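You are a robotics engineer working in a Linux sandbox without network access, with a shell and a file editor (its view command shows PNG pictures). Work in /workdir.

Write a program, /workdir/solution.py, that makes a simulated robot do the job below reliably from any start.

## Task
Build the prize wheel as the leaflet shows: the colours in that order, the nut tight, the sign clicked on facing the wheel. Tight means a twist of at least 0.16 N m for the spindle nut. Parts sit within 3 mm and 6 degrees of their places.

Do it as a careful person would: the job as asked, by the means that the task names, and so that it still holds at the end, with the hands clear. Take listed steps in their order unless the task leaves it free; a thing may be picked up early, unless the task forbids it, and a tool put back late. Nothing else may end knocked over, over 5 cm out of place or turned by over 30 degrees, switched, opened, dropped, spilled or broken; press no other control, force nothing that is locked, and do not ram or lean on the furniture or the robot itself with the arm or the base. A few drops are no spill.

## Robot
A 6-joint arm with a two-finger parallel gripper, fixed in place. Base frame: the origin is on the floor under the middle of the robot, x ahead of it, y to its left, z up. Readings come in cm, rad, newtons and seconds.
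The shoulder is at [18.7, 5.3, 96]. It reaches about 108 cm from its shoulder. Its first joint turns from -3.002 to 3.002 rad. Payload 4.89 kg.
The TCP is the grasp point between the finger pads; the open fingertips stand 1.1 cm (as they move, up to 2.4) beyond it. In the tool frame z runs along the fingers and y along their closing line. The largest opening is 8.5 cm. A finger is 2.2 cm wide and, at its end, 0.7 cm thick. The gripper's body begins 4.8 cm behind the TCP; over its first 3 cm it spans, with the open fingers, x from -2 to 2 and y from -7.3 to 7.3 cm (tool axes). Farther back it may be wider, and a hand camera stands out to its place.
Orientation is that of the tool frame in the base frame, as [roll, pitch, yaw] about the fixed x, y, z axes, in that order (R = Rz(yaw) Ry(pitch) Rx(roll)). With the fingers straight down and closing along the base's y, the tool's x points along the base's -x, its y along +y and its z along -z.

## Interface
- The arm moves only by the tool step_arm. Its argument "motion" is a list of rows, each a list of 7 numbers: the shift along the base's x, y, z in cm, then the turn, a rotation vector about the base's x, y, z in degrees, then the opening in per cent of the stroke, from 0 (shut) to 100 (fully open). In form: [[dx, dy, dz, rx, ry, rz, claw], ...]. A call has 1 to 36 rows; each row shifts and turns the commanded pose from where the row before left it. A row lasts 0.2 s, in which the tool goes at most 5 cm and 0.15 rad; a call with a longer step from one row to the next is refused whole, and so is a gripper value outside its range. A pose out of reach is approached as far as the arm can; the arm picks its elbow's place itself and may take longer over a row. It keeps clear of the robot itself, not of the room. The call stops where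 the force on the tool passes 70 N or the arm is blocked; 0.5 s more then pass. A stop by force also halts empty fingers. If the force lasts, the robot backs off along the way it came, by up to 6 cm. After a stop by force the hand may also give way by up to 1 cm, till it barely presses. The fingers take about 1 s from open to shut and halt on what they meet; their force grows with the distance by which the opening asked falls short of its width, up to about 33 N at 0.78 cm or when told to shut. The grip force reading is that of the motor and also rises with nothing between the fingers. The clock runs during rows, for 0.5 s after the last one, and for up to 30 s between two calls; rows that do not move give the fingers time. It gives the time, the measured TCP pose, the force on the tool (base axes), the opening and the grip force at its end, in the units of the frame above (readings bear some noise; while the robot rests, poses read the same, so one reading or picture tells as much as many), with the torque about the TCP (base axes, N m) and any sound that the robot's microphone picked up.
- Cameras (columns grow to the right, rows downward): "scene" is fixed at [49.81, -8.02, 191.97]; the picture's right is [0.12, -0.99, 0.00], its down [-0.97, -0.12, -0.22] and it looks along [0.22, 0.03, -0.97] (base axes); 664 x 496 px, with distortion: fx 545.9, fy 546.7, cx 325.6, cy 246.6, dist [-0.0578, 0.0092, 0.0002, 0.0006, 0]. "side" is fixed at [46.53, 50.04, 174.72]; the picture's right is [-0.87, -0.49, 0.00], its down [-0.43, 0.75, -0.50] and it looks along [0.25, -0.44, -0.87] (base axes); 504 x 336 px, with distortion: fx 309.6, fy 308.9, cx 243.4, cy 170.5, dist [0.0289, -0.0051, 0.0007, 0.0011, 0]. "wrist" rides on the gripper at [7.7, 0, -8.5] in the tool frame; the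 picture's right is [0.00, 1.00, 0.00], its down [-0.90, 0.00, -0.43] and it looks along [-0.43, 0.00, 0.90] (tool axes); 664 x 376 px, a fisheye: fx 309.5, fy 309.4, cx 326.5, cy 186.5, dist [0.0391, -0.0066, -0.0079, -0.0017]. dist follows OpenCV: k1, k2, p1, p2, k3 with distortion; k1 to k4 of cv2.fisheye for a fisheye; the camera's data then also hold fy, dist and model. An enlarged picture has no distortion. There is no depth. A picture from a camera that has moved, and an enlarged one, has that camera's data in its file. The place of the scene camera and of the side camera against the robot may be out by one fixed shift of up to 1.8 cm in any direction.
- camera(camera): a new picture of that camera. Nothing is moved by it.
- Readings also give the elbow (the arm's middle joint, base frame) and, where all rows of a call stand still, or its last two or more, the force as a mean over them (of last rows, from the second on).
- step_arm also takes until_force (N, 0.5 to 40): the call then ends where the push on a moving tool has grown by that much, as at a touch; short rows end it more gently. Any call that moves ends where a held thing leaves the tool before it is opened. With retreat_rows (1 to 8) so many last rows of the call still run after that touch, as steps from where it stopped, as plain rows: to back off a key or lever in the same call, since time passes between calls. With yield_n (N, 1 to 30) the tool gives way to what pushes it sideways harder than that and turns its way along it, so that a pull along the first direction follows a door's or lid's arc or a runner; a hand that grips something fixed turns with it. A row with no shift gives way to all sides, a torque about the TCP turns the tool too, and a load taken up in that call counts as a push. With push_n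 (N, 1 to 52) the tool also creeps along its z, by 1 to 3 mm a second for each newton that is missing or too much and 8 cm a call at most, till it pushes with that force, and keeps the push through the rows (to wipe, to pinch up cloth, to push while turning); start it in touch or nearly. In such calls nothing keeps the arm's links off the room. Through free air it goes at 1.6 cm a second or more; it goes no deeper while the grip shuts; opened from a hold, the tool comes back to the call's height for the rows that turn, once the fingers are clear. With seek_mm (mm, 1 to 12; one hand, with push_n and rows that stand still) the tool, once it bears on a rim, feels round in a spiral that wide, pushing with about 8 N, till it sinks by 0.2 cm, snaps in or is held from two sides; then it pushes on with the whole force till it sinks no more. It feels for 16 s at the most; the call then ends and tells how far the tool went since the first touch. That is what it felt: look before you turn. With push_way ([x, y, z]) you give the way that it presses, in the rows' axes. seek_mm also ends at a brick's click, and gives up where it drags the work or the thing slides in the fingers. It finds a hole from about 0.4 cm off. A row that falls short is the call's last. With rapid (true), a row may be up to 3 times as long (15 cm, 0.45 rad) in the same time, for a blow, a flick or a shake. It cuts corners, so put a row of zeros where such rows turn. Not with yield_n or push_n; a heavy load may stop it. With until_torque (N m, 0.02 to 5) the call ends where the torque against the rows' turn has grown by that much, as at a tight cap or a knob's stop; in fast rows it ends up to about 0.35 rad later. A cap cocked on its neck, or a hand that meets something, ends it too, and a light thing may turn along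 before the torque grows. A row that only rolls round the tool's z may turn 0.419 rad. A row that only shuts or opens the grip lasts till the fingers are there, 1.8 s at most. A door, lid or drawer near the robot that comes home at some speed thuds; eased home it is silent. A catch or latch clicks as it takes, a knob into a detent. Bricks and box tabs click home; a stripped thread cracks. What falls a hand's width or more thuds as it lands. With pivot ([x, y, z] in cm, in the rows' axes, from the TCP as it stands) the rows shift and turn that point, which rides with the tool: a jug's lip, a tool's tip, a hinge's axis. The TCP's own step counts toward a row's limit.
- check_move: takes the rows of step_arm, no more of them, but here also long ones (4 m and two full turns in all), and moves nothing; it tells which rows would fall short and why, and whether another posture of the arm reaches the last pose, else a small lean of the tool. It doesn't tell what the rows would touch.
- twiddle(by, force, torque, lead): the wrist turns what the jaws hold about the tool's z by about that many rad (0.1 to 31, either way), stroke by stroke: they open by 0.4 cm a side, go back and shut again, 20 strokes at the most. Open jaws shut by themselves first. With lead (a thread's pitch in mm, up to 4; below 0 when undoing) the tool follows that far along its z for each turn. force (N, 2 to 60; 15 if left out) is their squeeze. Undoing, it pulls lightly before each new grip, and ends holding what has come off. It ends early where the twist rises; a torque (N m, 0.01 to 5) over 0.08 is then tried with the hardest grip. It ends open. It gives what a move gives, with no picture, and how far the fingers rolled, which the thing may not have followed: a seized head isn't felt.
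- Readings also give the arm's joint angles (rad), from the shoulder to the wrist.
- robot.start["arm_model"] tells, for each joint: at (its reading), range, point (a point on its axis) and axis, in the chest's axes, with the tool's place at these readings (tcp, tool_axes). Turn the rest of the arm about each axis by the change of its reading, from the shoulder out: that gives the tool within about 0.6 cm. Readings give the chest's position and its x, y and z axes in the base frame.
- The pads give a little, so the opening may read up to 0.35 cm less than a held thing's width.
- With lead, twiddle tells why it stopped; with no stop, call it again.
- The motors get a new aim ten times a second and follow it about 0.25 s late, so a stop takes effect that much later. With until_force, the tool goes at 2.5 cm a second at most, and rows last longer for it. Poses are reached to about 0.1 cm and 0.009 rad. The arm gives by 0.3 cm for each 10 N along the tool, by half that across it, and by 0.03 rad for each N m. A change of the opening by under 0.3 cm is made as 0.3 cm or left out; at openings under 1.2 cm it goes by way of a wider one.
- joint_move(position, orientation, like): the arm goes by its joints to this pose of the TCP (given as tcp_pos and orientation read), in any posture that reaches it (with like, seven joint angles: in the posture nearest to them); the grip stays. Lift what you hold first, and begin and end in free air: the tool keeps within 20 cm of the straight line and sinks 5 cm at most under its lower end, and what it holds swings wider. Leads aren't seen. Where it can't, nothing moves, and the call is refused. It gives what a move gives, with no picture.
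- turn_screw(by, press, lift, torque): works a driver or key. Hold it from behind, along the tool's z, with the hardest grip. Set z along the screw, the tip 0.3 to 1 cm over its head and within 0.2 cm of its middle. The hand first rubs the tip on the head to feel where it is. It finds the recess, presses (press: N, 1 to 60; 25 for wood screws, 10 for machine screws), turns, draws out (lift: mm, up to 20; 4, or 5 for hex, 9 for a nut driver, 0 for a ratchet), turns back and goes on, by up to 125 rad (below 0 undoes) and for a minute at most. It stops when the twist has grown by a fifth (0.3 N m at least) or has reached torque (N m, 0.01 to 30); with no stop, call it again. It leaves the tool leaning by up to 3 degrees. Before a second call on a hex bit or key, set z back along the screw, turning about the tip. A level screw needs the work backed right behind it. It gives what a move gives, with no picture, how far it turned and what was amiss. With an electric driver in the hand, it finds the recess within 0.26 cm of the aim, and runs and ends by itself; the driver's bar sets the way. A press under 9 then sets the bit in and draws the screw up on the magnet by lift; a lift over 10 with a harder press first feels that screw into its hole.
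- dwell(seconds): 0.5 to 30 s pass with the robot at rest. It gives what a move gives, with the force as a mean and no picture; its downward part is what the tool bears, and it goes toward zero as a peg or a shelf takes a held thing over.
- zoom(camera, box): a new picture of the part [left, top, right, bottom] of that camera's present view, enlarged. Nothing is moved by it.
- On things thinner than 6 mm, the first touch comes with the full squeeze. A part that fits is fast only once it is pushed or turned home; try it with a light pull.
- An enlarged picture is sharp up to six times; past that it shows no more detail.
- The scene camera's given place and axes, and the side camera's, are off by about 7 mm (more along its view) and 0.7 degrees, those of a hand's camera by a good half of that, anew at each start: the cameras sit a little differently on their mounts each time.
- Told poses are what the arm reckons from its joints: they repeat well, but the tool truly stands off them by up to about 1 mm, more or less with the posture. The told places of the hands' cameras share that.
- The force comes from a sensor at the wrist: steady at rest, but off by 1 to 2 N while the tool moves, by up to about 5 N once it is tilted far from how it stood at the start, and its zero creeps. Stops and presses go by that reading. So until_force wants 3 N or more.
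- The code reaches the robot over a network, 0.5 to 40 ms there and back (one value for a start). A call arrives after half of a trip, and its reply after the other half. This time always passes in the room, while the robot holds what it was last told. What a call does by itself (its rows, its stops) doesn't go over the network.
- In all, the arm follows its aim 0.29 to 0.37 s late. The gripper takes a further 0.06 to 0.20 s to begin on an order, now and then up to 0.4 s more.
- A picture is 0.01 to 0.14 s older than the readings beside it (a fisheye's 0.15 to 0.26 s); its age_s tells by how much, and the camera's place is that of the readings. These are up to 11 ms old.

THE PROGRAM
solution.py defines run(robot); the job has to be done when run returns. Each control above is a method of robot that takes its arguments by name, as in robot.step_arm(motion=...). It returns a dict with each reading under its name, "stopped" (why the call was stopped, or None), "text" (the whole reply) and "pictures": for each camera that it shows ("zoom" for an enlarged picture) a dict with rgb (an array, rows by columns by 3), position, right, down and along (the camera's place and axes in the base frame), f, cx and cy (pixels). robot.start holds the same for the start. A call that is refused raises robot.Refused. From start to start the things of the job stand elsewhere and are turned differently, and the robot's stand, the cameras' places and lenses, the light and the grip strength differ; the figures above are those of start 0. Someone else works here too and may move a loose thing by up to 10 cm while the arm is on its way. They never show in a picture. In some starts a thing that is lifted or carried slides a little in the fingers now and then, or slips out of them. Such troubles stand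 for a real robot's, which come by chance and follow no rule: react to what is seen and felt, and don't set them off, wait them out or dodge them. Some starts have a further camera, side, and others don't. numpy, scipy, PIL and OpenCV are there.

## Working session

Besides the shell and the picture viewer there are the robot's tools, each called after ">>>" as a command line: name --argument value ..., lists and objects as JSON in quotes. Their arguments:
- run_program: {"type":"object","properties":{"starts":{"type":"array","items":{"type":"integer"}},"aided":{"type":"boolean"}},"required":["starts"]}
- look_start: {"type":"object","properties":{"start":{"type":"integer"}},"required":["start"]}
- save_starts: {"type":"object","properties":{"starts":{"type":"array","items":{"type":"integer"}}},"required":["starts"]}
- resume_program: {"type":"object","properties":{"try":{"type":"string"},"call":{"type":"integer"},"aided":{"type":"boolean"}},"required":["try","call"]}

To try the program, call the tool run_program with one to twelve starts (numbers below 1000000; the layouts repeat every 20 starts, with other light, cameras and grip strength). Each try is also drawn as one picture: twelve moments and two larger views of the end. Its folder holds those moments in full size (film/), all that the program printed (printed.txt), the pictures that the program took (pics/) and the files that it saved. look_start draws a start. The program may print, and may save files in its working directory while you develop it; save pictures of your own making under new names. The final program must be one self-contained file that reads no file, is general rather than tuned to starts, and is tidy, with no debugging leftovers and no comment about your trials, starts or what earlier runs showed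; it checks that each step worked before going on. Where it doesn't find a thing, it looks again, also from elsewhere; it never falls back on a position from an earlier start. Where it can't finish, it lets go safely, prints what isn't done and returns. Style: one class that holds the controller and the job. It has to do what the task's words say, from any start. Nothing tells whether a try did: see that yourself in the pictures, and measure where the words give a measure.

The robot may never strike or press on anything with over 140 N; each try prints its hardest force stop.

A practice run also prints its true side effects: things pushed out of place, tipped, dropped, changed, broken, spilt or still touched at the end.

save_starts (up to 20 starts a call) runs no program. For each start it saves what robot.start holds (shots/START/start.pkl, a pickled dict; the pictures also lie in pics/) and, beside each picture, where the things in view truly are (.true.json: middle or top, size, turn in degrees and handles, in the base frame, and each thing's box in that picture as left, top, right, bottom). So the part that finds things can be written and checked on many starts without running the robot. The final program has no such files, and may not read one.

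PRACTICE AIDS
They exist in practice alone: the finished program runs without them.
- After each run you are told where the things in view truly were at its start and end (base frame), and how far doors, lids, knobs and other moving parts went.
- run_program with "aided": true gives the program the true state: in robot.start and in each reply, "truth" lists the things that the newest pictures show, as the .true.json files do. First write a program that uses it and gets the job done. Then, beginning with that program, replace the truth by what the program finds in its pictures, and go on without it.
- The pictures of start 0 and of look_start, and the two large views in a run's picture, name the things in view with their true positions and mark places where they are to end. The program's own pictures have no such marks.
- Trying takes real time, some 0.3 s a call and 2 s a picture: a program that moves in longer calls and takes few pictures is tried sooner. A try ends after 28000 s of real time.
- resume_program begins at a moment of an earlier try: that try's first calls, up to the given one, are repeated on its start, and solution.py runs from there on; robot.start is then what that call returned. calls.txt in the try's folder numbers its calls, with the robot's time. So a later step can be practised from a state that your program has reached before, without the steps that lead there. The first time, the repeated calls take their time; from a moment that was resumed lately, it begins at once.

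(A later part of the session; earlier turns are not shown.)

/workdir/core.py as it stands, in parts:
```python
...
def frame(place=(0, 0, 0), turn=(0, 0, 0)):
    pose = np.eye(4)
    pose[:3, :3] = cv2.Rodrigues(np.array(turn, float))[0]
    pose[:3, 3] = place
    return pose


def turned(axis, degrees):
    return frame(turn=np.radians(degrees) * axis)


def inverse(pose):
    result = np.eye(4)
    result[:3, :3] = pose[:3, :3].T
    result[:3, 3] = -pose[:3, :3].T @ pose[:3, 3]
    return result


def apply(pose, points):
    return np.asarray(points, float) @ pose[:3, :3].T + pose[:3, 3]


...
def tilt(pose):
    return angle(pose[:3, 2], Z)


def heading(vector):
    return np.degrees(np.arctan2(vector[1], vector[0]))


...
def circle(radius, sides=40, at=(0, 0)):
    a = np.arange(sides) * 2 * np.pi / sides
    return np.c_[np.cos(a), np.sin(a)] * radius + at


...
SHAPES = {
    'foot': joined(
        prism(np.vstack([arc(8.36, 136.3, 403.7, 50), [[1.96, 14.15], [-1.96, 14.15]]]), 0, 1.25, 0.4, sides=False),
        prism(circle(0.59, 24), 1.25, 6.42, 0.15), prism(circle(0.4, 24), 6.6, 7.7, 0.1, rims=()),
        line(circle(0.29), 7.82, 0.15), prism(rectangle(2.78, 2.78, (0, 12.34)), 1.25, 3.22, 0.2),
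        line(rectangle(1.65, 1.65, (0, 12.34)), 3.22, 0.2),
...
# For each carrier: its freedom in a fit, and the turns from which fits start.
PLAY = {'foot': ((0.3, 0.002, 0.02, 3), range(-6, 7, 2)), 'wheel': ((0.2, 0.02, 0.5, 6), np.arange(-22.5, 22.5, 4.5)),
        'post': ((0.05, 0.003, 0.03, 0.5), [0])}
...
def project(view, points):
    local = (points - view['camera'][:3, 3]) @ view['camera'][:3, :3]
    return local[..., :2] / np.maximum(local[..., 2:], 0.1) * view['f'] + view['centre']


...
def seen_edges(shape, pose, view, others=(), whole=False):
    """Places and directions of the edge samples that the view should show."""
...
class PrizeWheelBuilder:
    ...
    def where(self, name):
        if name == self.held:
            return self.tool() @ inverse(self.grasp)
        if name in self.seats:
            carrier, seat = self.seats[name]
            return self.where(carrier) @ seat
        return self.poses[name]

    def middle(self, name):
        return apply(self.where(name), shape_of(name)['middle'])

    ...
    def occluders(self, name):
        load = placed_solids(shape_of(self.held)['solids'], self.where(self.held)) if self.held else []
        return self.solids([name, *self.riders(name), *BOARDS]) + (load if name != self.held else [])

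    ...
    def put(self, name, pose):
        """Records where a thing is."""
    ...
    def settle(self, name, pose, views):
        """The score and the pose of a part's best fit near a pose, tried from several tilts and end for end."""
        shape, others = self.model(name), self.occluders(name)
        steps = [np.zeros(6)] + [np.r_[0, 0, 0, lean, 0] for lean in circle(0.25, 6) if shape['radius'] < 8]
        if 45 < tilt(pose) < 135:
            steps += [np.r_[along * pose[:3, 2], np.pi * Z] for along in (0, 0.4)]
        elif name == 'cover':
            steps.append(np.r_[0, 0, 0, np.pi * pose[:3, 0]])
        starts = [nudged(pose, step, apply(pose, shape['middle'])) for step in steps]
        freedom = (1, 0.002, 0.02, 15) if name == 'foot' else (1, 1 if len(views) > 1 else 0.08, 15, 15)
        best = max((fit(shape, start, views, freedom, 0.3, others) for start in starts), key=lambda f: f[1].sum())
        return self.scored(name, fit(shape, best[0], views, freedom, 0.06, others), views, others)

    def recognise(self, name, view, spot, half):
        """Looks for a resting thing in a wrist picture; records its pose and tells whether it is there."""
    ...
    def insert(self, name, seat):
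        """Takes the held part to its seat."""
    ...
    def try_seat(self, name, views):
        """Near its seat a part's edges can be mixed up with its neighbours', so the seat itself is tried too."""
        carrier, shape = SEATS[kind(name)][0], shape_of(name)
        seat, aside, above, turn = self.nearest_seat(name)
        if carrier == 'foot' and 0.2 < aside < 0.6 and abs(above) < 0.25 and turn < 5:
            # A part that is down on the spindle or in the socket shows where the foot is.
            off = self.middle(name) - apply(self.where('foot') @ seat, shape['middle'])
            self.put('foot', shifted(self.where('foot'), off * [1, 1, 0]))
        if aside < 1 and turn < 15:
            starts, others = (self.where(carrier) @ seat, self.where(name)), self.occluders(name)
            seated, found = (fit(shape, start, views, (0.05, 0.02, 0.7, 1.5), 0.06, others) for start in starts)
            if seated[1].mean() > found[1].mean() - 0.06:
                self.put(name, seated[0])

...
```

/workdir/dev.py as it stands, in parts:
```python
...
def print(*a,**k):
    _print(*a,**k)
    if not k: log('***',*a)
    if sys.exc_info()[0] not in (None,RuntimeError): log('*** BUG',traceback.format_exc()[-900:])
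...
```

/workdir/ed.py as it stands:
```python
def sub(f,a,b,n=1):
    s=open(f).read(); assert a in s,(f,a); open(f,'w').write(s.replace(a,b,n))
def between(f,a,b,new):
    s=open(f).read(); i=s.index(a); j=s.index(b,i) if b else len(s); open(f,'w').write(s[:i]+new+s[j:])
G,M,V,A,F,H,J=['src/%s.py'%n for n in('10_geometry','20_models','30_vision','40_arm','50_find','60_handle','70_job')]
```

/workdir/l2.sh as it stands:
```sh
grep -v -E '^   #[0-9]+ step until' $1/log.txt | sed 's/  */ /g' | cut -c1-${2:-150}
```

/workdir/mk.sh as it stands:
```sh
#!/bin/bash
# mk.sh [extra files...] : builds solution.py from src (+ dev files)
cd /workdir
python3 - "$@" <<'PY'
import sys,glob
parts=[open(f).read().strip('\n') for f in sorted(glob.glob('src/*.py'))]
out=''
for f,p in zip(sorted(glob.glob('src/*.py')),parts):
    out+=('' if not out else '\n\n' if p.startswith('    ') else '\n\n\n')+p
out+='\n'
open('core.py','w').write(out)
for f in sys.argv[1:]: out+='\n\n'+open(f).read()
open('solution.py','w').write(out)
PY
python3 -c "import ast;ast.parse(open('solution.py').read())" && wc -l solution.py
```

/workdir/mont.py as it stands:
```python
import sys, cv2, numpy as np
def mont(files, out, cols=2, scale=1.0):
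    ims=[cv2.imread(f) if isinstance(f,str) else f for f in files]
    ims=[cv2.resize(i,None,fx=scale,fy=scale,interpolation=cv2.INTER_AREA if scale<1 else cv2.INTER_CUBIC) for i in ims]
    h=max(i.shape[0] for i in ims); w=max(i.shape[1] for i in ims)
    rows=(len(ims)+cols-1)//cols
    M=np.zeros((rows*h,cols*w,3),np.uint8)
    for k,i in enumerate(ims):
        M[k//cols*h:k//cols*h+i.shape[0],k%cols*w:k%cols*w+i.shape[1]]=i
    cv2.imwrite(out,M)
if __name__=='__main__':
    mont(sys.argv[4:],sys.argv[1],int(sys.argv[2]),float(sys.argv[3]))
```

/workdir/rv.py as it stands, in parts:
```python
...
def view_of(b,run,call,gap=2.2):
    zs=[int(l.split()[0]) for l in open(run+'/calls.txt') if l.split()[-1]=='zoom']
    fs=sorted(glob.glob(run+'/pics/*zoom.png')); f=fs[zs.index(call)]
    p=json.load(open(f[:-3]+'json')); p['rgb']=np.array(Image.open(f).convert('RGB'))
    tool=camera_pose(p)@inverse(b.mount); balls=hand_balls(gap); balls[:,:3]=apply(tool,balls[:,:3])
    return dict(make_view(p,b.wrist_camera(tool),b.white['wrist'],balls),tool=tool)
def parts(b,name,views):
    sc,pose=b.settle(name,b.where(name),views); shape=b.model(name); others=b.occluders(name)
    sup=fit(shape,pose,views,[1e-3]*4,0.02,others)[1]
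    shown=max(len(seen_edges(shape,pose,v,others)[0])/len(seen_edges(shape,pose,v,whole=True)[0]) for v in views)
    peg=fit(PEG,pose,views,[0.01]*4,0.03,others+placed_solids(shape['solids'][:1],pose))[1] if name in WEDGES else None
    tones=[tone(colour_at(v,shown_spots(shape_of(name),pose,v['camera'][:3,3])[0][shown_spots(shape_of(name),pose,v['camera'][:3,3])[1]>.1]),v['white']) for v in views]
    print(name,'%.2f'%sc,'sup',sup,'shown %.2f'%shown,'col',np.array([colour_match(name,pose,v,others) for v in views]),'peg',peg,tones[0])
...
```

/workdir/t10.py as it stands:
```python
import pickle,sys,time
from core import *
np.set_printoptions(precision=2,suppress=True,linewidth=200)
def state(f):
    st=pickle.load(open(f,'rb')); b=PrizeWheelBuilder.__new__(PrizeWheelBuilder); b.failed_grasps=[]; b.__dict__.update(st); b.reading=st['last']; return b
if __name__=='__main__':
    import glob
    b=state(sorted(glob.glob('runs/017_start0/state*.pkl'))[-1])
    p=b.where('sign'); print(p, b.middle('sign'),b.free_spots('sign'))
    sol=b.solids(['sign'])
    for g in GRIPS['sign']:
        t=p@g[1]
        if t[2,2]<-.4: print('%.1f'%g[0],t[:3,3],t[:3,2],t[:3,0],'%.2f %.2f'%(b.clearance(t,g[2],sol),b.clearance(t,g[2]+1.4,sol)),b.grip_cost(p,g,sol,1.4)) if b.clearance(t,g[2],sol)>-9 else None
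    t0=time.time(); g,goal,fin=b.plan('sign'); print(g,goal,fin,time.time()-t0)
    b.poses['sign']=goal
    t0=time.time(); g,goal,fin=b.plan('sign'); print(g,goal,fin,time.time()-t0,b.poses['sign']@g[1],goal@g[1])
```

>>> resume_program --try "032_start20" --call 354 --aided true

```text
start 20: the program ran to its end; ended at 2128 s after 537 calls; force stops 0; side effects: none; picture: runs/037_start20/film.png
truly, at the start (base frame, cm): prize wheel foot middle [79.9, -1.4, 78.9], turned -88.0 degrees; bearing collar middle [59.4, 31.1, 76.3], turned -130.0 degrees; spinning wheel middle [78.3, 24.7, 77.4], turned -90.0 degrees; red prize wedge middle [75.0, -41.0, 77.3], turned -96.0 degrees; white prize wedge middle [86.4, -23.0, 77.1], turned -59.0 degrees; blue prize wedge middle [65.2, -36.2, 77.3], turned -90.0 degrees; yellow prize wedge middle [85.2, -44.1, 77.3], turned -90.0 degrees; green prize wedge middle [72.0, -54.7, 76.4], turned -111.0 degrees; pink prize wedge middle [85.2, -36.2, 77.3], turned -90.0 degrees; black prize wedge middle [75.1, -24.5, 77.3], turned -148.0 degrees; orange prize wedge middle [65.2, -28.3, 77.3], turned -90.0 degrees; hub cover middle [75.5, 47.1, 76.0], turned 43.0 degrees; pointer post middle [67.0, 16.4, 80.2], turned -90.0 degrees; pointer arrow middle [68.7, -15.5, 75.6], turned 98.0 degrees; spindle nut middle [61.1, 4.3, 75.7], turned -71.0 degrees; prize wheel sign middle [99.3, 35.2, 76.0], turned 123.0 degrees
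truly, at the end (base frame, cm): prize wheel foot middle [79.9, -1.4, 78.9], turned -88.0 degrees; spinning wheel middle [77.0, -1.5, 79.3], turned -83.0 degrees; red prize wedge middle [82.7, -0.9, 79.8], turned -83.0 degrees; white prize wedge middle [81.5, -5.1, 79.8], turned -128.0 degrees; blue prize wedge middle [77.6, -7.2, 79.8], turned -173.0 degrees; yellow prize wedge middle [73.4, -6.0, 79.8], turned 142.0 degrees; green prize wedge middle [71.3, -2.2, 79.8], turned 96.0 degrees; pink prize wedge middle [72.4, 2.0, 79.8], turned 51.0 degrees; black prize wedge middle [74.2, 4.5, 80.6], turned -29.0 degrees; orange prize wedge middle [65.2, -28.3, 77.3], turned -90.0 degrees; hub cover middle [75.5, 47.1, 76.0], turned 43.0 degrees; pointer post middle [67.0, 16.4, 80.2], turned -90.0 degrees; pointer arrow middle [68.7, -15.5, 75.6], turned 98.0 degrees; spindle nut middle [61.1, 4.3, 75.7], turned -71.0 degrees; prize wheel sign middle [99.3, 35.2, 76.0], turned 123.0 degrees; prize wheel parts board middle [75.5, 26.2, 76.2], turned -90.0 degrees
Setback: the post is not to be found.
Setback: the post has been moved.
Setback: the fingers did not get round the post.
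Setback: the post is not to be found.
Setback: the fingers did not get round the post.
Setback: the post is not to be found.
post False
```

```bash
cd /workdir && cat > t29.py <<'E'
from rv import *
run='runs/036_start20'; b=state(run+'/state199.pkl'); print(open(run+'/calls.txt').read()[-900:-500]); print(sorted(glob.glob(run+'/pics/*zoom.png'))[:30])
E
python3 t29.py | tail -5 | cut -c1-600
```

```text
196 380.6 s zoom
197 384.1 s step_arm
198 384.1 s zoom
199 385.9 
['runs/036_start20/pics/201_zoom.png', 'runs/036_start20/pics/204_zoom.png', 'runs/036_start20/pics/206_zoom.png', 'runs/036_start20/pics/209_zoom.png', 'runs/036_start20/pics/215_zoom.png', 'runs/036_start20/pics/216_zoom.png', 'runs/036_start20/pics/225_zoom.png', 'runs/036_start20/pics/227_zoom.png', 'runs/036_start20/pics/229_zoom.png', 'runs/036_start20/pics/232_zoom.png', 'runs/036_start20/pics/234_zoom.png', 'runs/036_start20/pics/237_zoom.png', 'runs/036_start20/pics/239_zoom.png', 'runs/036_start20/pics/242_zoom.png', 'runs/036_start20/pics/247_zoom.png', 'runs/036_start20/pics/248_zo
```

View /workdir/runs/036_start20/d198_loc_foot.jpg

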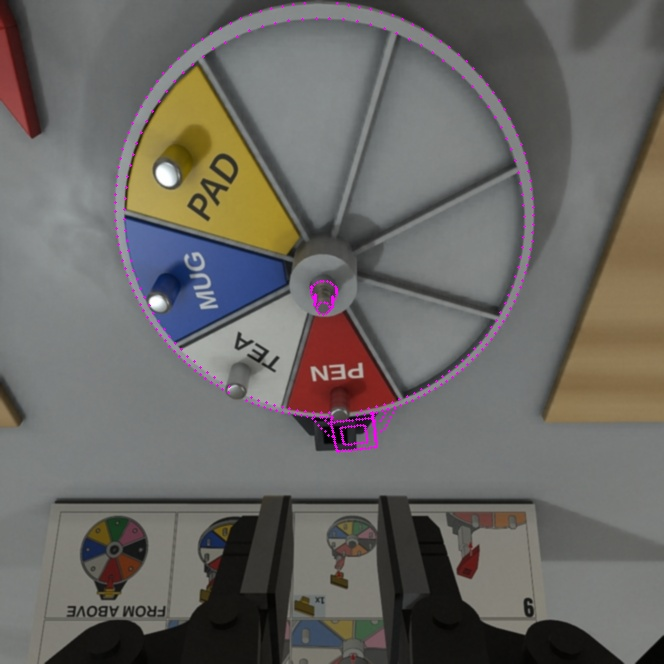

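```bash
cd /workdir && cat > /tmp/e.py <<'E'
import sys; sys.path.insert(0,'/workdir')
from ed import *
sub(F,"""        freedom = (1, 0.002, 0.02, 15) if name == 'foot' else (1, 1 if len(views) > 1 else 0.08, 15, 15)
""","""        freedom = (1, 1 if len(views) > 1 else 0.08, 15, 15)
        if name == 'foot':
            freedom, starts = (1, 0.002, 0.02, 15), [pose @ turned(Z, spin) for spin in PLAY[name][1]]
""")
sub(M,"range(-6, 7, 2))","range(-8, 9, 2))")
between(J,"        if carrier == 'foot' and 0.2","        if aside < 1 and turn","""        if carrier == 'foot' and 0.2 < aside < 0.7 and abs(above) < 0.25 and turn < 5:
            # A part that is down on the spindle shows where the foot is; the post shows how it is turned.
            own = apply(inverse(self.where('foot')), self.middle(name)) * [1, 1, 0]
            self.put('foot', self.where('foot') @ (turned(Z, heading(own) - 90) if name == 'post' else frame(own)))
""")
E
python3 /tmp/e.py; ./mk.sh dev.py
```

```text
1719 solution.py
```

>>> run_program --starts '[41,44,50,46,47,48]' --aided true

```text
start 41: the program ran to its end; ended at 1046 s after 435 calls; force stops 0; side effects: none; picture: runs/038_start41/film.png
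truly, at the start (base frame, cm): prize wheel foot middle [66.4, 0.4, 78.9], turned -91.0 degrees; bearing collar middle [61.7, 51.1, 75.8], turned 115.0 degrees; spinning wheel middle [63.4, 27.3, 77.4], turned -86.0 degrees; red prize wedge middle [60.2, -31.2, 77.3], turned -90.0 degrees; white prize wedge middle [68.0, -13.9, 76.4], turned 95.0 degrees; blue prize wedge middle [47.8, -24.6, 77.3], turned 36.0 degrees; yellow prize wedge middle [84.1, -38.0, 76.4], turned 142.0 degrees; green prize wedge middle [50.9, -48.1, 76.4], turned 155.0 degrees; pink prize wedge middle [70.2, -31.2, 77.3], turned -90.0 degrees; black prize wedge middle [47.0, -9.3, 76.4], turned -99.0 degrees; orange prize wedge middle [45.0, 6.3, 76.4], turned 10.0 degrees; hub cover middle [45.2, 39.5, 76.6], turned 166.0 degrees; pointer post middle [52.7, 18.2, 80.2], turned -86.0 degrees; pointer arrow middle [61.4, -39.4, 76.5], turned 89.0 degrees; spindle nut middle [65.0, 44.7, 75.7], turned 106.0 degrees; prize wheel sign middle [75.9, 41.5, 76.2], turned 2.0 degrees
truly, at the end (base frame, cm): prize wheel foot middle [66.4, 0.4, 78.9], turned -91.0 degrees; bearing collar middle [63.5, 0.4, 77.0], turned 67.0 degrees; spinning wheel middle [63.5, 0.4, 79.3], turned -91.0 degrees; red prize wedge middle [69.3, 0.2, 79.8], turned -91.0 degrees; white prize wedge middle [67.4, -3.8, 79.8], turned -136.0 degrees; blue prize wedge middle [63.4, -5.3, 79.8], turned 178.0 degrees; yellow prize wedge middle [59.5, -3.5, 79.8], turned 134.0 degrees; green prize wedge middle [57.9, 0.5, 79.8], turned 89.0 degrees; pink prize wedge middle [59.6, 4.5, 79.8], turned 44.0 degrees; black prize wedge middle [63.6, 6.0, 79.8], turned -1.0 degrees; orange prize wedge middle [67.7, 4.3, 79.8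], turned -46.0 degrees; hub cover middle [63.5, 0.4, 80.4], turned 119.0 degrees; pointer post middle [75.9, 0.1, 80.5], turned -91.0 degrees; pointer arrow middle [73.9, 0.2, 82.8], turned -91.0 degrees; spindle nut middle [63.5, 0.4, 82.4], turned 59.0 degrees; prize wheel sign middle [75.9, 0.1, 86.4], turned -91.0 degrees
Setback: the green has been moved.
The prize wheel is built.

start 44: the program ran to its end; ended at 1126 s after 452 calls; force stops 0; side effects: none; picture: runs/038_start44/film.png
truly, at the start (base frame, cm): prize wheel foot middle [62.9, 1.9, 78.9], turned 1.0 degrees; bearing collar middle [46.4, 9.8, 75.8], turned -87.0 degrees; spinning wheel middle [58.3, 29.7, 77.4], turned -90.0 degrees; red prize wedge middle [54.7, -33.7, 77.3], turned -82.0 degrees; white prize wedge middle [67.8, -17.4, 77.1], turned 179.0 degrees; blue prize wedge middle [40.7, -11.6, 76.4], turned 49.0 degrees; yellow prize wedge middle [65.1, -38.8, 77.3], turned -87.0 degrees; green prize wedge middle [44.0, -51.5, 76.4], turned -84.0 degrees; pink prize wedge middle [64.7, -30.9, 77.3], turned -87.0 degrees; black prize wedge middle [54.2, -23.5, 77.3], turned -87.0 degrees; orange prize wedge middle [42.5, -25.8, 77.3], turned -2.0 degrees; hub cover middle [42.7, 42.1, 76.9], turned -55.0 degrees; pointer post middle [47.0, 21.4, 80.2], turned -90.0 degrees; pointer arrow middle [44.4, -38.4, 76.5], turned -120.0 degrees; spindle nut middle [50.1, -5.6, 75.7], turned 10.0 degrees; prize wheel sign middle [66.0, 43.8, 76.3], turned -179.0 degrees
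truly, at the end (base frame, cm): prize wheel foot middle [62.8, 1.9, 78.9], turned 1.0 degrees; bearing collar middle [62.9, -1.0, 77.0], turned -4.0 degrees; spinning wheel middle [62.9, -1.0, 79.3], turned 2.0 degrees; red prize wedge middle [62.7, 4.7, 79.8], turned 2.0 degrees; white prize wedge middle [66.7, 3.1, 79.8], turned -43.0 degrees; blue prize wedge middle [68.5, -0.8, 79.8], turned -88.0 degrees; yellow prize wedge middle [67.1, -4.9, 79.8], turned -133.0 degrees; green prize wedge middle [63.2, -6.7, 79.8], turned -178.0 degrees; pink prize wedge middle [59.0, -5.1, 79.8], turned 137.0 degrees; black prize wedge middle [57.2, -1.2, 79.8], turned 92.0 degrees; orange prize wedge middle [58.7, 2.9, 79.8], turned 47.0 degrees; hub cover middle [62.9, -1.0, 80.4], turned -102.0 degrees; pointer post middle [62.6, 11.4, 80.5], turned -88.0 degrees; pointer arrow middle [62.6, 9.4, 82.8], turned 2.0 degrees; spindle nut middle [62.9, -1.0, 82.4], turned -26.0 degrees; prize wheel sign middle [62.6, 11.4, 86.4], turned 1.0 degrees
Setback: the collar has slipped out of the fingers.
Setback: the white has been moved.
Setback: the sign has been moved.
The prize wheel is built.

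start 50: the program ran to its end; ended at 1038 s after 436 calls; force stops 0; side effects: none; picture: runs/038_start50/film.png
truly, at the start (base frame, cm): prize wheel foot middle [66.2, -3.9, 78.9], turned -89.0 degrees; bearing collar middle [60.2, 45.8, 75.8], turned 166.0 degrees; spinning wheel middle [63.3, 24.7, 77.4], turned -90.0 degrees; red prize wedge middle [60.2, -36.2, 77.3], turned -90.0 degrees; white prize wedge middle [89.5, -36.3, 76.4], turned 108.0 degrees; blue prize wedge middle [50.2, -36.2, 77.3], turned -90.0 degrees; yellow prize wedge middle [70.2, -44.1, 77.3], turned -90.0 degrees; green prize wedge middle [60.2, -44.1, 77.3], turned -90.0 degrees; pink prize wedge middle [70.2, -36.2, 77.3], turned -90.0 degrees; black prize wedge middle [47.3, 1.4, 76.4], turned -108.0 degrees; orange prize wedge middle [47.3, -15.7, 76.4], turned 62.0 degrees; hub cover middle [45.9, 12.3, 76.5], turned -15.0 degrees; pointer post middle [52.0, 16.4, 80.2], turned -90.0 degrees; pointer arrow middle [59.7, -55.1, 75.6], turned 62.0 degrees; spindle nut middle [61.4, 40.9, 75.7], turned 178.0 degrees; prize wheel sign middle [81.4, 36.0, 76.0], turned 49.0 degrees
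truly, at the end (base frame, cm): prize wheel foot middle [66.2, -3.9, 78.9], turned -89.0 degrees; bearing collar middle [63.3, -3.9, 77.0], turned 98.0 degrees; spinning wheel middle [63.3, -4.0, 79.3], turned -89.0 degrees; red prize wedge middle [68.9, -3.9, 79.8], turned -90.0 degrees; white prize wedge middle [67.3, -7.9, 79.8], turned -134.0 degrees; blue prize wedge middle [63.4, -9.6, 79.8], turned -179.0 degrees; yellow prize wedge middle [59.4, -8.0, 79.8], turned 136.0 degrees; green prize wedge middle [57.6, -4.0, 79.8], turned 91.0 degrees; pink prize wedge middle [59.3, 0.0, 79.8], turned 45.0 degrees; black prize wedge middle [63.3, 1.8, 79.8], turned 0.0 degrees; orange prize wedge middle [67.3, 0.1, 79.8], turned -45.0 degrees; hub cover middle [63.3, -3.9, 80.4], turned -22.0 degrees; pointer post middle [75.7, -3.7, 80.5], turned -89.0 degrees; pointer arrow middle [73.8, -3.7, 82.8], turned -89.0 degrees; spindle nut middle [63.3, -3.9, 82.4], turned 92.0 degrees; prize wheel sign middle [75.7, -3.7, 86.4], turned -90.0 degrees
Setback: the wheel has slipped out of the fingers.
The prize wheel is built.

start 46: the program ran to its end; ended at 979 s after 411 calls; force stops 0; side effects: none; picture: runs/038_start46/film.png
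truly, at the start (base frame, cm): prize wheel foot middle [80.6, -1.4, 78.9], turned -161.0 degrees; bearing collar middle [58.9, 4.0, 75.8], turned -120.0 degrees; spinning wheel middle [78.3, 24.7, 77.4], turned -90.0 degrees; red prize wedge middle [75.2, -36.2, 77.3], turned -90.0 degrees; white prize wedge middle [89.3, -20.6, 76.4], turned 91.0 degrees; blue prize wedge middle [75.4, -20.1, 76.4], turned -92.0 degrees; yellow prize wedge middle [85.2, -44.1, 77.3], turned -90.0 degrees; green prize wedge middle [75.2, -44.1, 77.3], turned -90.0 degrees; pink prize wedge middle [86.2, -34.1, 77.3], turned -56.0 degrees; black prize wedge middle [60.6, -24.9, 77.3], turned -162.0 degrees; orange prize wedge middle [70.0, -54.6, 76.4], turned -173.0 degrees; hub cover middle [73.7, 44.3, 76.0], turned 126.0 degrees; pointer post middle [67.0, 16.4, 80.2], turned -90.0 degrees; pointer arrow middle [65.5, -44.1, 76.5], turned -90.0 degrees; spindle nut middle [57.9, 21.3, 75.7], turned -65.0 degrees; prize wheel sign middle [95.4, 31.7, 76.0], turned -133.0 degrees
truly, at the end (base frame, cm): prize wheel foot middle [80.6, -1.4, 78.9], turned -161.0 degrees; bearing collar middle [79.6, 1.3, 77.0], turned -123.0 degrees; spinning wheel middle [79.6, 1.4, 79.3], turned -163.0 degrees; red prize wedge middle [81.3, -4.1, 79.8], turned -163.0 degrees; white prize wedge middle [76.9, -3.6, 79.8], turned 152.0 degrees; blue prize wedge middle [74.2, -0.3, 79.8], turned 107.0 degrees; yellow prize wedge middle [74.6, 4.0, 79.8], turned 62.0 degrees; green prize wedge middle [78.0, 6.8, 79.8], turned 17.0 degrees; pink prize wedge middle [82.3, 6.4, 79.8], turned -28.0 degrees; black prize wedge middle [85.1, 3.0, 79.8], turned -73.0 degrees; orange prize wedge middle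 [84.7, -1.4, 79.8], turned -118.0 degrees; hub cover middle [79.6, 1.3, 80.4], turned 86.0 degrees; pointer post middle [83.7, -10.4, 80.5], turned -71.0 degrees; pointer arrow middle [83.0, -8.5, 82.8], turned -161.0 degrees; spindle nut middle [79.6, 1.4, 82.4], turned -70.0 degrees; prize wheel sign middle [83.7, -10.4, 86.4], turned -161.0 degrees
Setback: the yellow has been moved.
The prize wheel is built.

start 47: the program ran to its end; ended at 947 s after 401 calls; force stops 0; side effects: none; picture: runs/038_start47/film.png
truly, at the start (base frame, cm): prize wheel foot middle [72.0, -11.4, 78.9], turned -111.0 degrees; bearing collar middle [53.8, 27.8, 75.8], turned 134.0 degrees; spinning wheel middle [73.3, 14.7, 77.4], turned -90.0 degrees; red prize wedge middle [72.5, -45.1, 77.3], turned -93.0 degrees; white prize wedge middle [83.0, -31.5, 77.0], turned -179.0 degrees; blue prize wedge middle [61.7, -49.5, 77.3], turned -179.0 degrees; yellow prize wedge middle [82.1, -53.5, 77.3], turned -93.0 degrees; green prize wedge middle [72.0, -56.9, 77.3], turned -70.0 degrees; pink prize wedge middle [82.5, -45.6, 77.3], turned -93.0 degrees; black prize wedge middle [72.8, -31.6, 77.1], turned 162.0 degrees; orange prize wedge middle [58.0, -30.5, 77.0], turned 42.0 degrees; hub cover middle [70.3, 37.3, 76.0], turned 70.0 degrees; pointer post middle [62.0, 6.4, 80.2], turned -90.0 degrees; pointer arrow middle [68.3, -65.6, 75.6], turned -118.0 degrees; spindle nut middle [54.1, 7.1, 75.7], turned -23.0 degrees; prize wheel sign middle [88.5, 21.1, 76.2], turned -131.0 degrees
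truly, at the end (base frame, cm): prize wheel foot middle [72.0, -11.3, 78.9], turned -111.0 degrees; bearing collar middle [69.3, -10.3, 77.0], turned 113.0 degrees; spinning wheel middle [69.3, -10.3, 79.3], turned -112.0 degrees; red prize wedge middle [74.6, -12.4, 79.8], turned -111.0 degrees; white prize wedge middle [71.5, -15.5, 79.8], turned -156.0 degrees; blue prize wedge middle [67.2, -15.5, 79.8], turned 158.0 degrees; yellow prize wedge middle [64.2, -12.6, 79.8], turned 114.0 degrees; green prize wedge middle [64.1, -8.3, 79.8], turned 69.0 degrees; pink prize wedge middle [67.0, -5.0, 79.8], turned 23.0 degrees; black prize wedge middle [71.4, -5.0, 79.8], turned -22.0 degrees; orange prize wedge middle [74.4, -8.1, 79.8], turned -67.0 degrees; hub cover middle [69.3, -10.3, 80.4], turned 21.0 degrees; pointer post middle [80.9, -14.8, 80.5], turned -111.0 degrees; pointer arrow middle [79.0, -14.0, 82.8], turned -111.0 degrees; spindle nut middle [69.3, -10.3, 82.4], turned -51.0 degrees; prize wheel sign middle [80.9, -14.8, 86.4], turned -111.0 degrees
The prize wheel is built.

start 48: the program ran to its end; ended at 923 s after 395 calls; force stops 0; side effects: none; picture: runs/038_start48/film.png
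truly, at the start (base frame, cm): prize wheel foot middle [70.1, -14.4, 78.9], turned -20.0 degrees; bearing collar middle [62.6, 35.2, 75.8], turned 27.0 degrees; spinning wheel middle [68.3, 14.7, 77.4], turned -90.0 degrees; red prize wedge middle [63.4, -51.5, 77.3], turned -13.0 degrees; white prize wedge middle [74.9, -34.1, 77.3], turned 164.0 degrees; blue prize wedge middle [53.4, -64.4, 76.4], turned -32.0 degrees; yellow prize wedge middle [75.2, -55.4, 77.3], turned -94.0 degrees; green prize wedge middle [53.1, -37.6, 77.3], turned -104.0 degrees; pink prize wedge middle [72.9, -45.6, 77.3], turned -89.0 degrees; black prize wedge middle [62.7, -37.9, 77.3], turned -89.0 degrees; orange prize wedge middle [51.3, -18.5, 76.4], turned -111.0 degrees; hub cover middle [52.0, 0.3, 76.0], turned 155.0 degrees; pointer post middle [57.0, 6.4, 80.2], turned -90.0 degrees; pointer arrow middle [51.5, -55.6, 76.5], turned 82.0 degrees; spindle nut middle [48.8, -6.7, 75.7], turned 141.0 degrees; prize wheel sign middle [86.7, 22.5, 76.0], turned -117.0 degrees
truly, at the end (base frame, cm): prize wheel foot middle [70.1, -14.4, 78.9], turned -20.0 degrees; bearing collar middle [69.1, -17.1, 77.0], turned -13.0 degrees; spinning wheel middle [69.1, -17.2, 79.3], turned -22.0 degrees; red prize wedge middle [71.2, -12.0, 79.8], turned -22.0 degrees; white prize wedge middle [74.3, -15.0, 79.8], turned -67.0 degrees; blue prize wedge middle [74.4, -19.3, 79.8], turned -112.0 degrees; yellow prize wedge middle [71.3, -22.4, 79.8], turned -157.0 degrees; green prize wedge middle [67.0, -22.5, 79.8], turned 158.0 degrees; pink prize wedge middle [64.0, -19.4, 79.8], turned 113.0 degrees; black prize wedge middle [63.8, -15.0, 79.8], turned 68.0 degrees; orange prize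 wedge middle [66.9, -11.9, 79.8], turned 23.0 degrees; hub cover middle [69.1, -17.1, 80.4], turned -154.0 degrees; pointer post middle [73.3, -5.5, 80.5], turned -110.0 degrees; pointer arrow middle [72.6, -7.3, 82.8], turned -20.0 degrees; spindle nut middle [69.1, -17.1, 82.4], turned 129.0 degrees; prize wheel sign middle [73.3, -5.5, 86.4], turned -20.0 degrees
Setback: the blue has been moved.
The prize wheel is built.
```

```bash
cd /workdir; ./lv.py runs/038_start*
```

```text
===== runs/038_start41
 #61 located collar 0.87 [63.5 0.5 77. ] err [ 0.02 -0.01 -0.05] tilt 4.9/0 aside 0.10 above 0.04 turn 4.9
 seat collar [0.94 0.89] before [0.1 0.04 4.88] after [ 0.05 -0.01 0.72]
 #103 located red 0.78 [69.1 0.3 79.8] err [-0.07 0.05 -0.03] tilt 4.7/0 aside 0.04 above 0.14 turn 4.7
 seat red [0.77 0.8 ] before [0.08 0.16 4.52] after [ 0.16 -0.01 0.85]
 #118 pushed white False short 0.32
 #124 pushed white False short 0.18
 #185 refit green False [0.73 0.88 0.09] err [-7.19 4.28 -0.15] tilt 0.4/0
*** Setback: the green has been moved.
 #190 hunt green True err [ 0.12 0.01 -0.39] tilt 2.0/0 21s
 #194 located green 0.77 [ 58.2 -52.3 76.1] err [ 0.07 0.04 -0.29] tilt 0.4/0 
 #202 load green [0.73 0.85] moved [0.02 0.05 0.04] [-0.3 -0.2 0.3] err [-0.01 0.01 -0.27] tilt 0.4/0
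 #362 located arrow 0.80 [73.9 0.2 82.7] err [-0.01 -0.01 -0.12] tilt 6.0/2 aside 0.06 above -0.02 turn 6.1
 seat arrow [0.81 0.81] before [ 0.06 -0.02 6.05] after [0.05 0.01 0.84]
 #415 aim-tool [0.09 0.08 0.09] [0. 0. 0.] 1
#431 true_up False 0.0
*** The prize wheel is built.
steps {'green': [178, 186, 207], 'sign': [362, 378, 394, 415]}
===== runs/038_start44
 #54 step p [62.84 -0.96 86.34] f [0.3 0.2 0.1] gap 0.0 | stopped in row 5: the held thing left the tool; the commanded pose is now the measured one
*** Setback: the collar has slipped out of the fingers.
 #59 hunt collar True err [ 0.06 -0.26 -0.09] tilt 0.2/0 5s
 #63 located collar 0.84 [69.8 1.3 76.9] err [ 0.04 -0.03 -0.11] tilt 3.3/0 
 #80 located collar 0.86 [63. -1. 77.] err [ 0.04 -0.03 0.01] tilt 4.7/0 aside 0.11 above 0.05 turn 4.6
 seat collar [0.89 0.86] before [0.11 0.05 4.65] after [0.06 0. 0.73]
 #93 track foot True [0.81] moved [-0.27 0.02 0. ] [-0. -0. 0.] err [-0.22 -0.06 -0.09] tilt 0.0/0
 #97 step push_n=10 seek_mm=3 [0.24, -0.03, -3.8] stopped in row 3: it sa
 seat wheel [0.47 0.78] before [0.27 0.05 0.19] after [0. 0.05 0.16]
 #116 track wheel True [0.81] moved [-0.12 0.02 -0.14] [-0.1 -1.8 -0. ] err [-0.22 -0.08 -0.19] tilt 1.8/0
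 #124 located red 0.68 [62.8 4.5 79.9] err [-0.12 -0.11 0.14] tilt 3.0/0 aside 0.04 above 0.40 turn 1.3
 #131 refit white False [0.65 0.86 0.06] err [-6.97 -4.38 0.53] tilt 10.6/0
*** Setback: the white has been moved.
 #136 hunt white True err [ 0.04 -0.34 -0.17] tilt 0.1/0 20s
 #148 load white [0.44 0.87] moved [ 0.15 -0.08 -0.07] [1.9 0.9 1.4] err [ 0.02 -0.06 0.2 ] tilt 2.6/5
 #190 load yellow [0.61 0.93] moved [-0.06 0.07 0.26] [ 0.6 0.9 -0.7] err [-0.03 0. 0.07] tilt 1.4/1
 #233 track wheel True [0.79] moved [-0.09 -0.15 0.07] [-0.1 -0.1 0.1] err [ 0.07 -0.24 0.08] tilt 0.3/0
 #241 track wheel True [0.73 0.68] moved [ 0.09 0.07 -0.06] [ 0.3 -0.1 0.4] err [ 0.06 -0.18 0.01] tilt 0.3/0
 #254 track wheel True [0.77] moved [-0.16 -0.08 0.07] [-0.4 -0. -0. ] err [-0.1 -0.25 0.09] tilt 0.2/0
 #262 track wheel True [0.64 0.66] moved [ 0.04 0.08 -0.09] [ 0.3 -0.2 -0.2] err [-0.07 -0.18 -0. ] tilt 0.2/0
 #275 track wheel True [0.8] moved [-0.11 -0.08 0.04] [-0.3 -0. 0.2] err [-0.18 -0.25 0.04] tilt 0.2/0
 #283 located orange 0.70 [58.7 2.8 80. ] err [-0.07 -0.07 0.15] tilt 3.3/0 aside 0.16 above 0.20 turn 3.3
 seat orange [0.76 0.74] before [0.11 0.23 3.18] after [ 0.06 -0.03 0.96]
 #317 load nut [0.62 0.9 ] moved [ 0.09 -0.01 0.02] [ 0.4 0.2 -0.3] err [ 0.06 -0.21 -0.1 ] tilt 0.8/2
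 #330 located nut 0.86 [63. -1.1 82.3] err [ 0.1 -0.06 -0.13] tilt 3.3/0 aside 0.04 above -0.04 turn 3.3
 #342 load post [0.52 0.87] moved [-0.01 -0.09 0. ] [-0. -1. -1.7] err [-0.09 -0.17 0.16] tilt 1.3/1
 #343 track foot True [0.68] moved [-0.29 -0.1 0. ] [-0. -0. -0.] err [-0.22 -0.18 -0.08] tilt 0.1/0
 #347 step push_n=12 seek_mm=3 [-0.09, -0.13, 0.01] stopped in row 3: it 
 #349 step push_n=12 seek_mm=3 [0.15, 0.04, -0.02]
 #350 step push_n=12 seek_mm=3 [-0.36, 0.21, -0.05]
 seat arrow [0.82 0.85] before [ 0.02 -0.04 4.58] after [ 0.02 -0. 2.72]
 #401 refit sign False [0.81 0.82 0.32] err [-0.03 -0.09 -0.06] tilt 102.7/103
*** Setback: the sign has been moved.
 #406 hunt sign True err [-0.01 -0.19 -0.03] tilt 102.5/103 16s
*** The prize wheel is built.
steps {'collar': [39, 55, 76], 'white': [124, 132, 153], 'sign': [378, 394, 402, 422, 442]}
===== runs/038_start46
 #75 track foot True [0.75] moved [ 0.01 -0.04 -0. ] [-0. 0. -3.8] err [-0.24 0.01 0.01] tilt 0.0/0
 #146 located blue 0.77 [74.1 -0.1 80.1] err [-0.12 0.02 0.28] tilt 3.1/0 aside 0.14 above 0.32 turn 3.1
 seat blue [0.86 0.79] before [0.15 0.37 2.92] after [ 0.06 -0.02 0.47]
 #153 refit yellow False [0.9 0.91 0.11] err [ 1.05 -2.79 -0.1 ] tilt 0.4/0
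*** Setback: the yellow has been moved.
 seat black [0.68 0.78] before [ 0.19 -0.11 1.58] after [ 0.19 -0.11 1.58]
 #336 hunt post True err [12.59 11.04 -0.52] tilt 37.1/0 13s
 #401 aim-tool [ 0.12 -0.01 0.11] [0. 0. 0.] 1
*** The prize wheel is built.
steps {'yellow': [146, 154, 175], 'sign': [365, 381, 401]}
===== runs/038_start47
 #103 located red 0.79 [ 74.6 -12.3 79.8] err [-0.11 0.1 0.01] tilt 4.6/0 aside 0.04 above 0.16 turn 4.7
 seat black [0.69 0.77] before [ 0.18 -0.07 0.76] after [ 0.18 -0.07 0.76]
 plan nut False price 2.98 width 2.71 tool tilt 12 -> 12 3.9s [ 61.38 -35.45 75.86]
 #338 located arrow 0.73 [ 68.3 -65.6 75.7] err [0.05 0.03 0.08] tilt 3.6/0 
 #391 aim-tool [ 0.08 -0.09 0.11] [0. 0. 0.] 1
 #392 aim-tool [ 0.09 -0.09 0.1 ] [-0.06 0.07 0.07] 19
*** The prize wheel is built.
steps {'nut': [271, 287, 308], 'sign': [355, 371, 391]}
===== runs/038_start48
 #131 refit blue False [0.79 0.87 0.03] err [-9.7 1.89 -0.13] tilt 0.6/0
*** Setback: the blue has been moved.
*** The prize wheel is built.
steps {'blue': [124, 132, 153], 'sign': [350, 366, 386]}
===== runs/038_start50
 #72 step p [68.81 12.59 82.13] f [-0.4 0.4 0.2] gap 0.0 | stopped in row 7: the held thing left the tool; the commanded pose is now the measured one
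*** Setback: the wheel has slipped out of the fingers.
 #114 pushed red False short 0.21
 #286 load cover [0.3 0.98] moved [-0.03 -0.02 -1.2 ] [-2.3 0.7 0.4] err [ 0.1 -0.03 0.03] tilt 2.6/3
 #358 step push_n=10 seek_mm=3 [-0.08, -0.22, 0.0]
#432 true_up False 0.0
*** The prize wheel is built.
steps {'wheel': [61, 73, 95], 'sign': [364, 380, 396, 416]}
```

```bash
cd /workdir && bash l2.sh runs/038_start46 | sed -n '1,16p;/step post/,/step arrow/p' | cut -c1-140; python3 - <<'E'
from t10 import *
import glob
for f in sorted(glob.glob('runs/03[3-8]_start4[14]/state0[34]?.pkl'))+sorted(glob.glob('runs/038_start*/state03?.pkl')):
    b=state(f); e=b.lens_error['wrist']; print(f[5:],e[:3,3],np.degrees(Rotation.from_matrix(e[:3,:3]).as_rotvec()),'%.2f'%b.table)
E
```

```text
 #29 located foot 0.56 [80.5 -1.4 78.9] err [-0.06 0.05 -0.04] tilt 0.1/0 
#40 survey table 75.06 ['red', 'white', 'blue', 'yellow', 'green', 'pink', 'black', 'orange']
#40 step collar t=62
 #45 located collar 0.97 [58.9 4. 75.8] err [ 0.01 -0.01 0. ] tilt 0.3/0 
 #53 load collar [0.42 1. ] moved [-0.07 0.03 0. ] [ 0. 0. -0.2] err [-0.02 0.15 0.05] tilt 0.1/0
 #54 track foot True [0.67] moved [ 0.02 0.06 -0. ] [-0. 0. 0.] err [-0.06 0.1 0.01] tilt 0.0/0
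 #56 pushed collar True short -0.03
#58 step collar t=130
 #62 located collar 0.94 [79.6 1.4 77. ] err [-0.01 0.01 -0.01] tilt 1.0/0 aside 0.04 above -0.07 turn 1.0
 seat collar [0.94 0.95] before [ 0.04 -0.07 1.01] after [ 0.03 -0.04 0.7 ]
#62 step wheel t=135
 #66 located wheel 0.91 [78.3 24.7 77.4] err [-0.03 0.03 0.03] tilt 0.3/0 
 #74 load wheel [0.44 0.88] moved [ 0.06 -0.02 0.01] [-0.2 -0.2 0. ] err [0.05 0.14 0. ] tilt 0.1/0
 #75 track foot True [0.75] moved [ 0.01 -0.04 -0. ] [-0. 0. -3.8] err [-0.24 0.01 0.01] tilt 0.0/0
 #77 pushed wheel True short -0.02
#79 step wheel t=167
#310 step post t=771
 #314 located post 0.80 [67. 16.4 80.1] err [ 0.02 0.02 -0.05] tilt 0.7/0 
 #322 load post [0.81 0.91] moved [-0. 0. -0.01] [0.8 0.4 1.2] err [ 0.04 0.1 -0.04] tilt 0.9/1
 #323 track foot True [0.72] moved [-0.05 -0.09 -0. ] [-0. -0. -0.] err [-0.07 -0.02 0. ] tilt 0.1/0
 #326 pushed post True short -0.10
#328 step post t=802
 #336 hunt post True err [12.59 11.04 -0.52] tilt 37.1/0 13s
 #342 recognise post True [ 83.64 -10.33 80.54] 12 err [ 0.01 0.04 -0.15] tilt 0.5/0
 #344 located post 0.73 [ 83.7 -10.3 80.5] err [-0.01 0.08 0.01] tilt 0.2/0 aside 0.05 above -0.03 turn 0.2
 seat post [0.76 0.76] before [ 0.05 -0.03 0.22] after [ 0.04 -0.01 0.2 ]
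#344 step arrow t=842
033_start41/state039.pkl [-0.13  0.32 -0.43] [-0.04 -0.23  0.16] 74.92
033_start44/state039.pkl [0.12 0.17 0.21] [-0.05 -0.33  1.45] 74.95
035_start41/state039.pkl [-0.13  0.32 -0.43] [-0.04 -0.23  0.16] 74.93
035_start44/state039.pkl [0.14 0.17 0.22] [-0.04 -0.4   1.52] 74.94
038_start41/state039.pkl [-0.14  0.31 -0.42] [-0.04 -0.21  0.15] 74.91
038_start44/state039.pkl [0.11 0.17 0.21] [-0.04 -0.29  1.34] 74.96
038_start41/state039.pkl [-0.14  0.31 -0.42] [-0.04 -0.21  0.15] 74.91
038_start44/state039.pkl [0.11 0.17 0.21] [-0.04 -0.29  1.34] 74.96
038_start47/state039.pkl [0.13 0.16 0.22] [ 0.35 -0.02 -0.02] 74.95
038_start48/state039.pkl [-0.05 -0.2   0.94] [ 0.23  0.21 -0.06] 74.95
038_start50/state039.pkl [-0.17  0.3   0.01] [-0.12 -0.34  0.7 ] 74.99
```

```bash
cd /workdir && cat > t30.py <<'E'
from rv import *
run='runs/038_start46'; b=state(run+'/state328.pkl'); vs=[view_of(b,run,c,2.6) for c in (330,332)]
print(b.middle('post'),b.recognise('post',vs[0],b.middle('post'),2.5),b.middle('post'),tilt(b.where('post')))
parts(b,'post',vs[:1]); parts(b,'post',vs); sc,p=b.settle('post',b.where('post'),vs); print(apply(p,SHAPES['post']['middle']),tilt(p))
ims=[]
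for v in vs:
    im=v['image'].astype(np.uint8).copy()
    for x,y in project(v,seen_edges(SHAPES['post'],p,v,b.occluders('post'))[0]): cv2.circle(im,(int(x+.5),int(y+.5)),1,(255,0,255),-1)
    ims.append(im[...,::-1])
import mont; mont.mont(ims,'a.jpg',2,.8)
E
python3 t30.py
```

```text
[ 83.64 -10.33  80.54] True [ 83.8  -10.64  79.3 ] 4.66321921367519
post 0.59 sup [0.59] shown 0.87 col [1.] peg None [-0.   -0.   -0.17]
post 0.51 sup [0.53 0.5 ] shown 0.81 col [1. 1.] peg None [ 0.   -0.   -0.18]
[ 83.52 -10.54  80.6 ] 2.968320690214151
```

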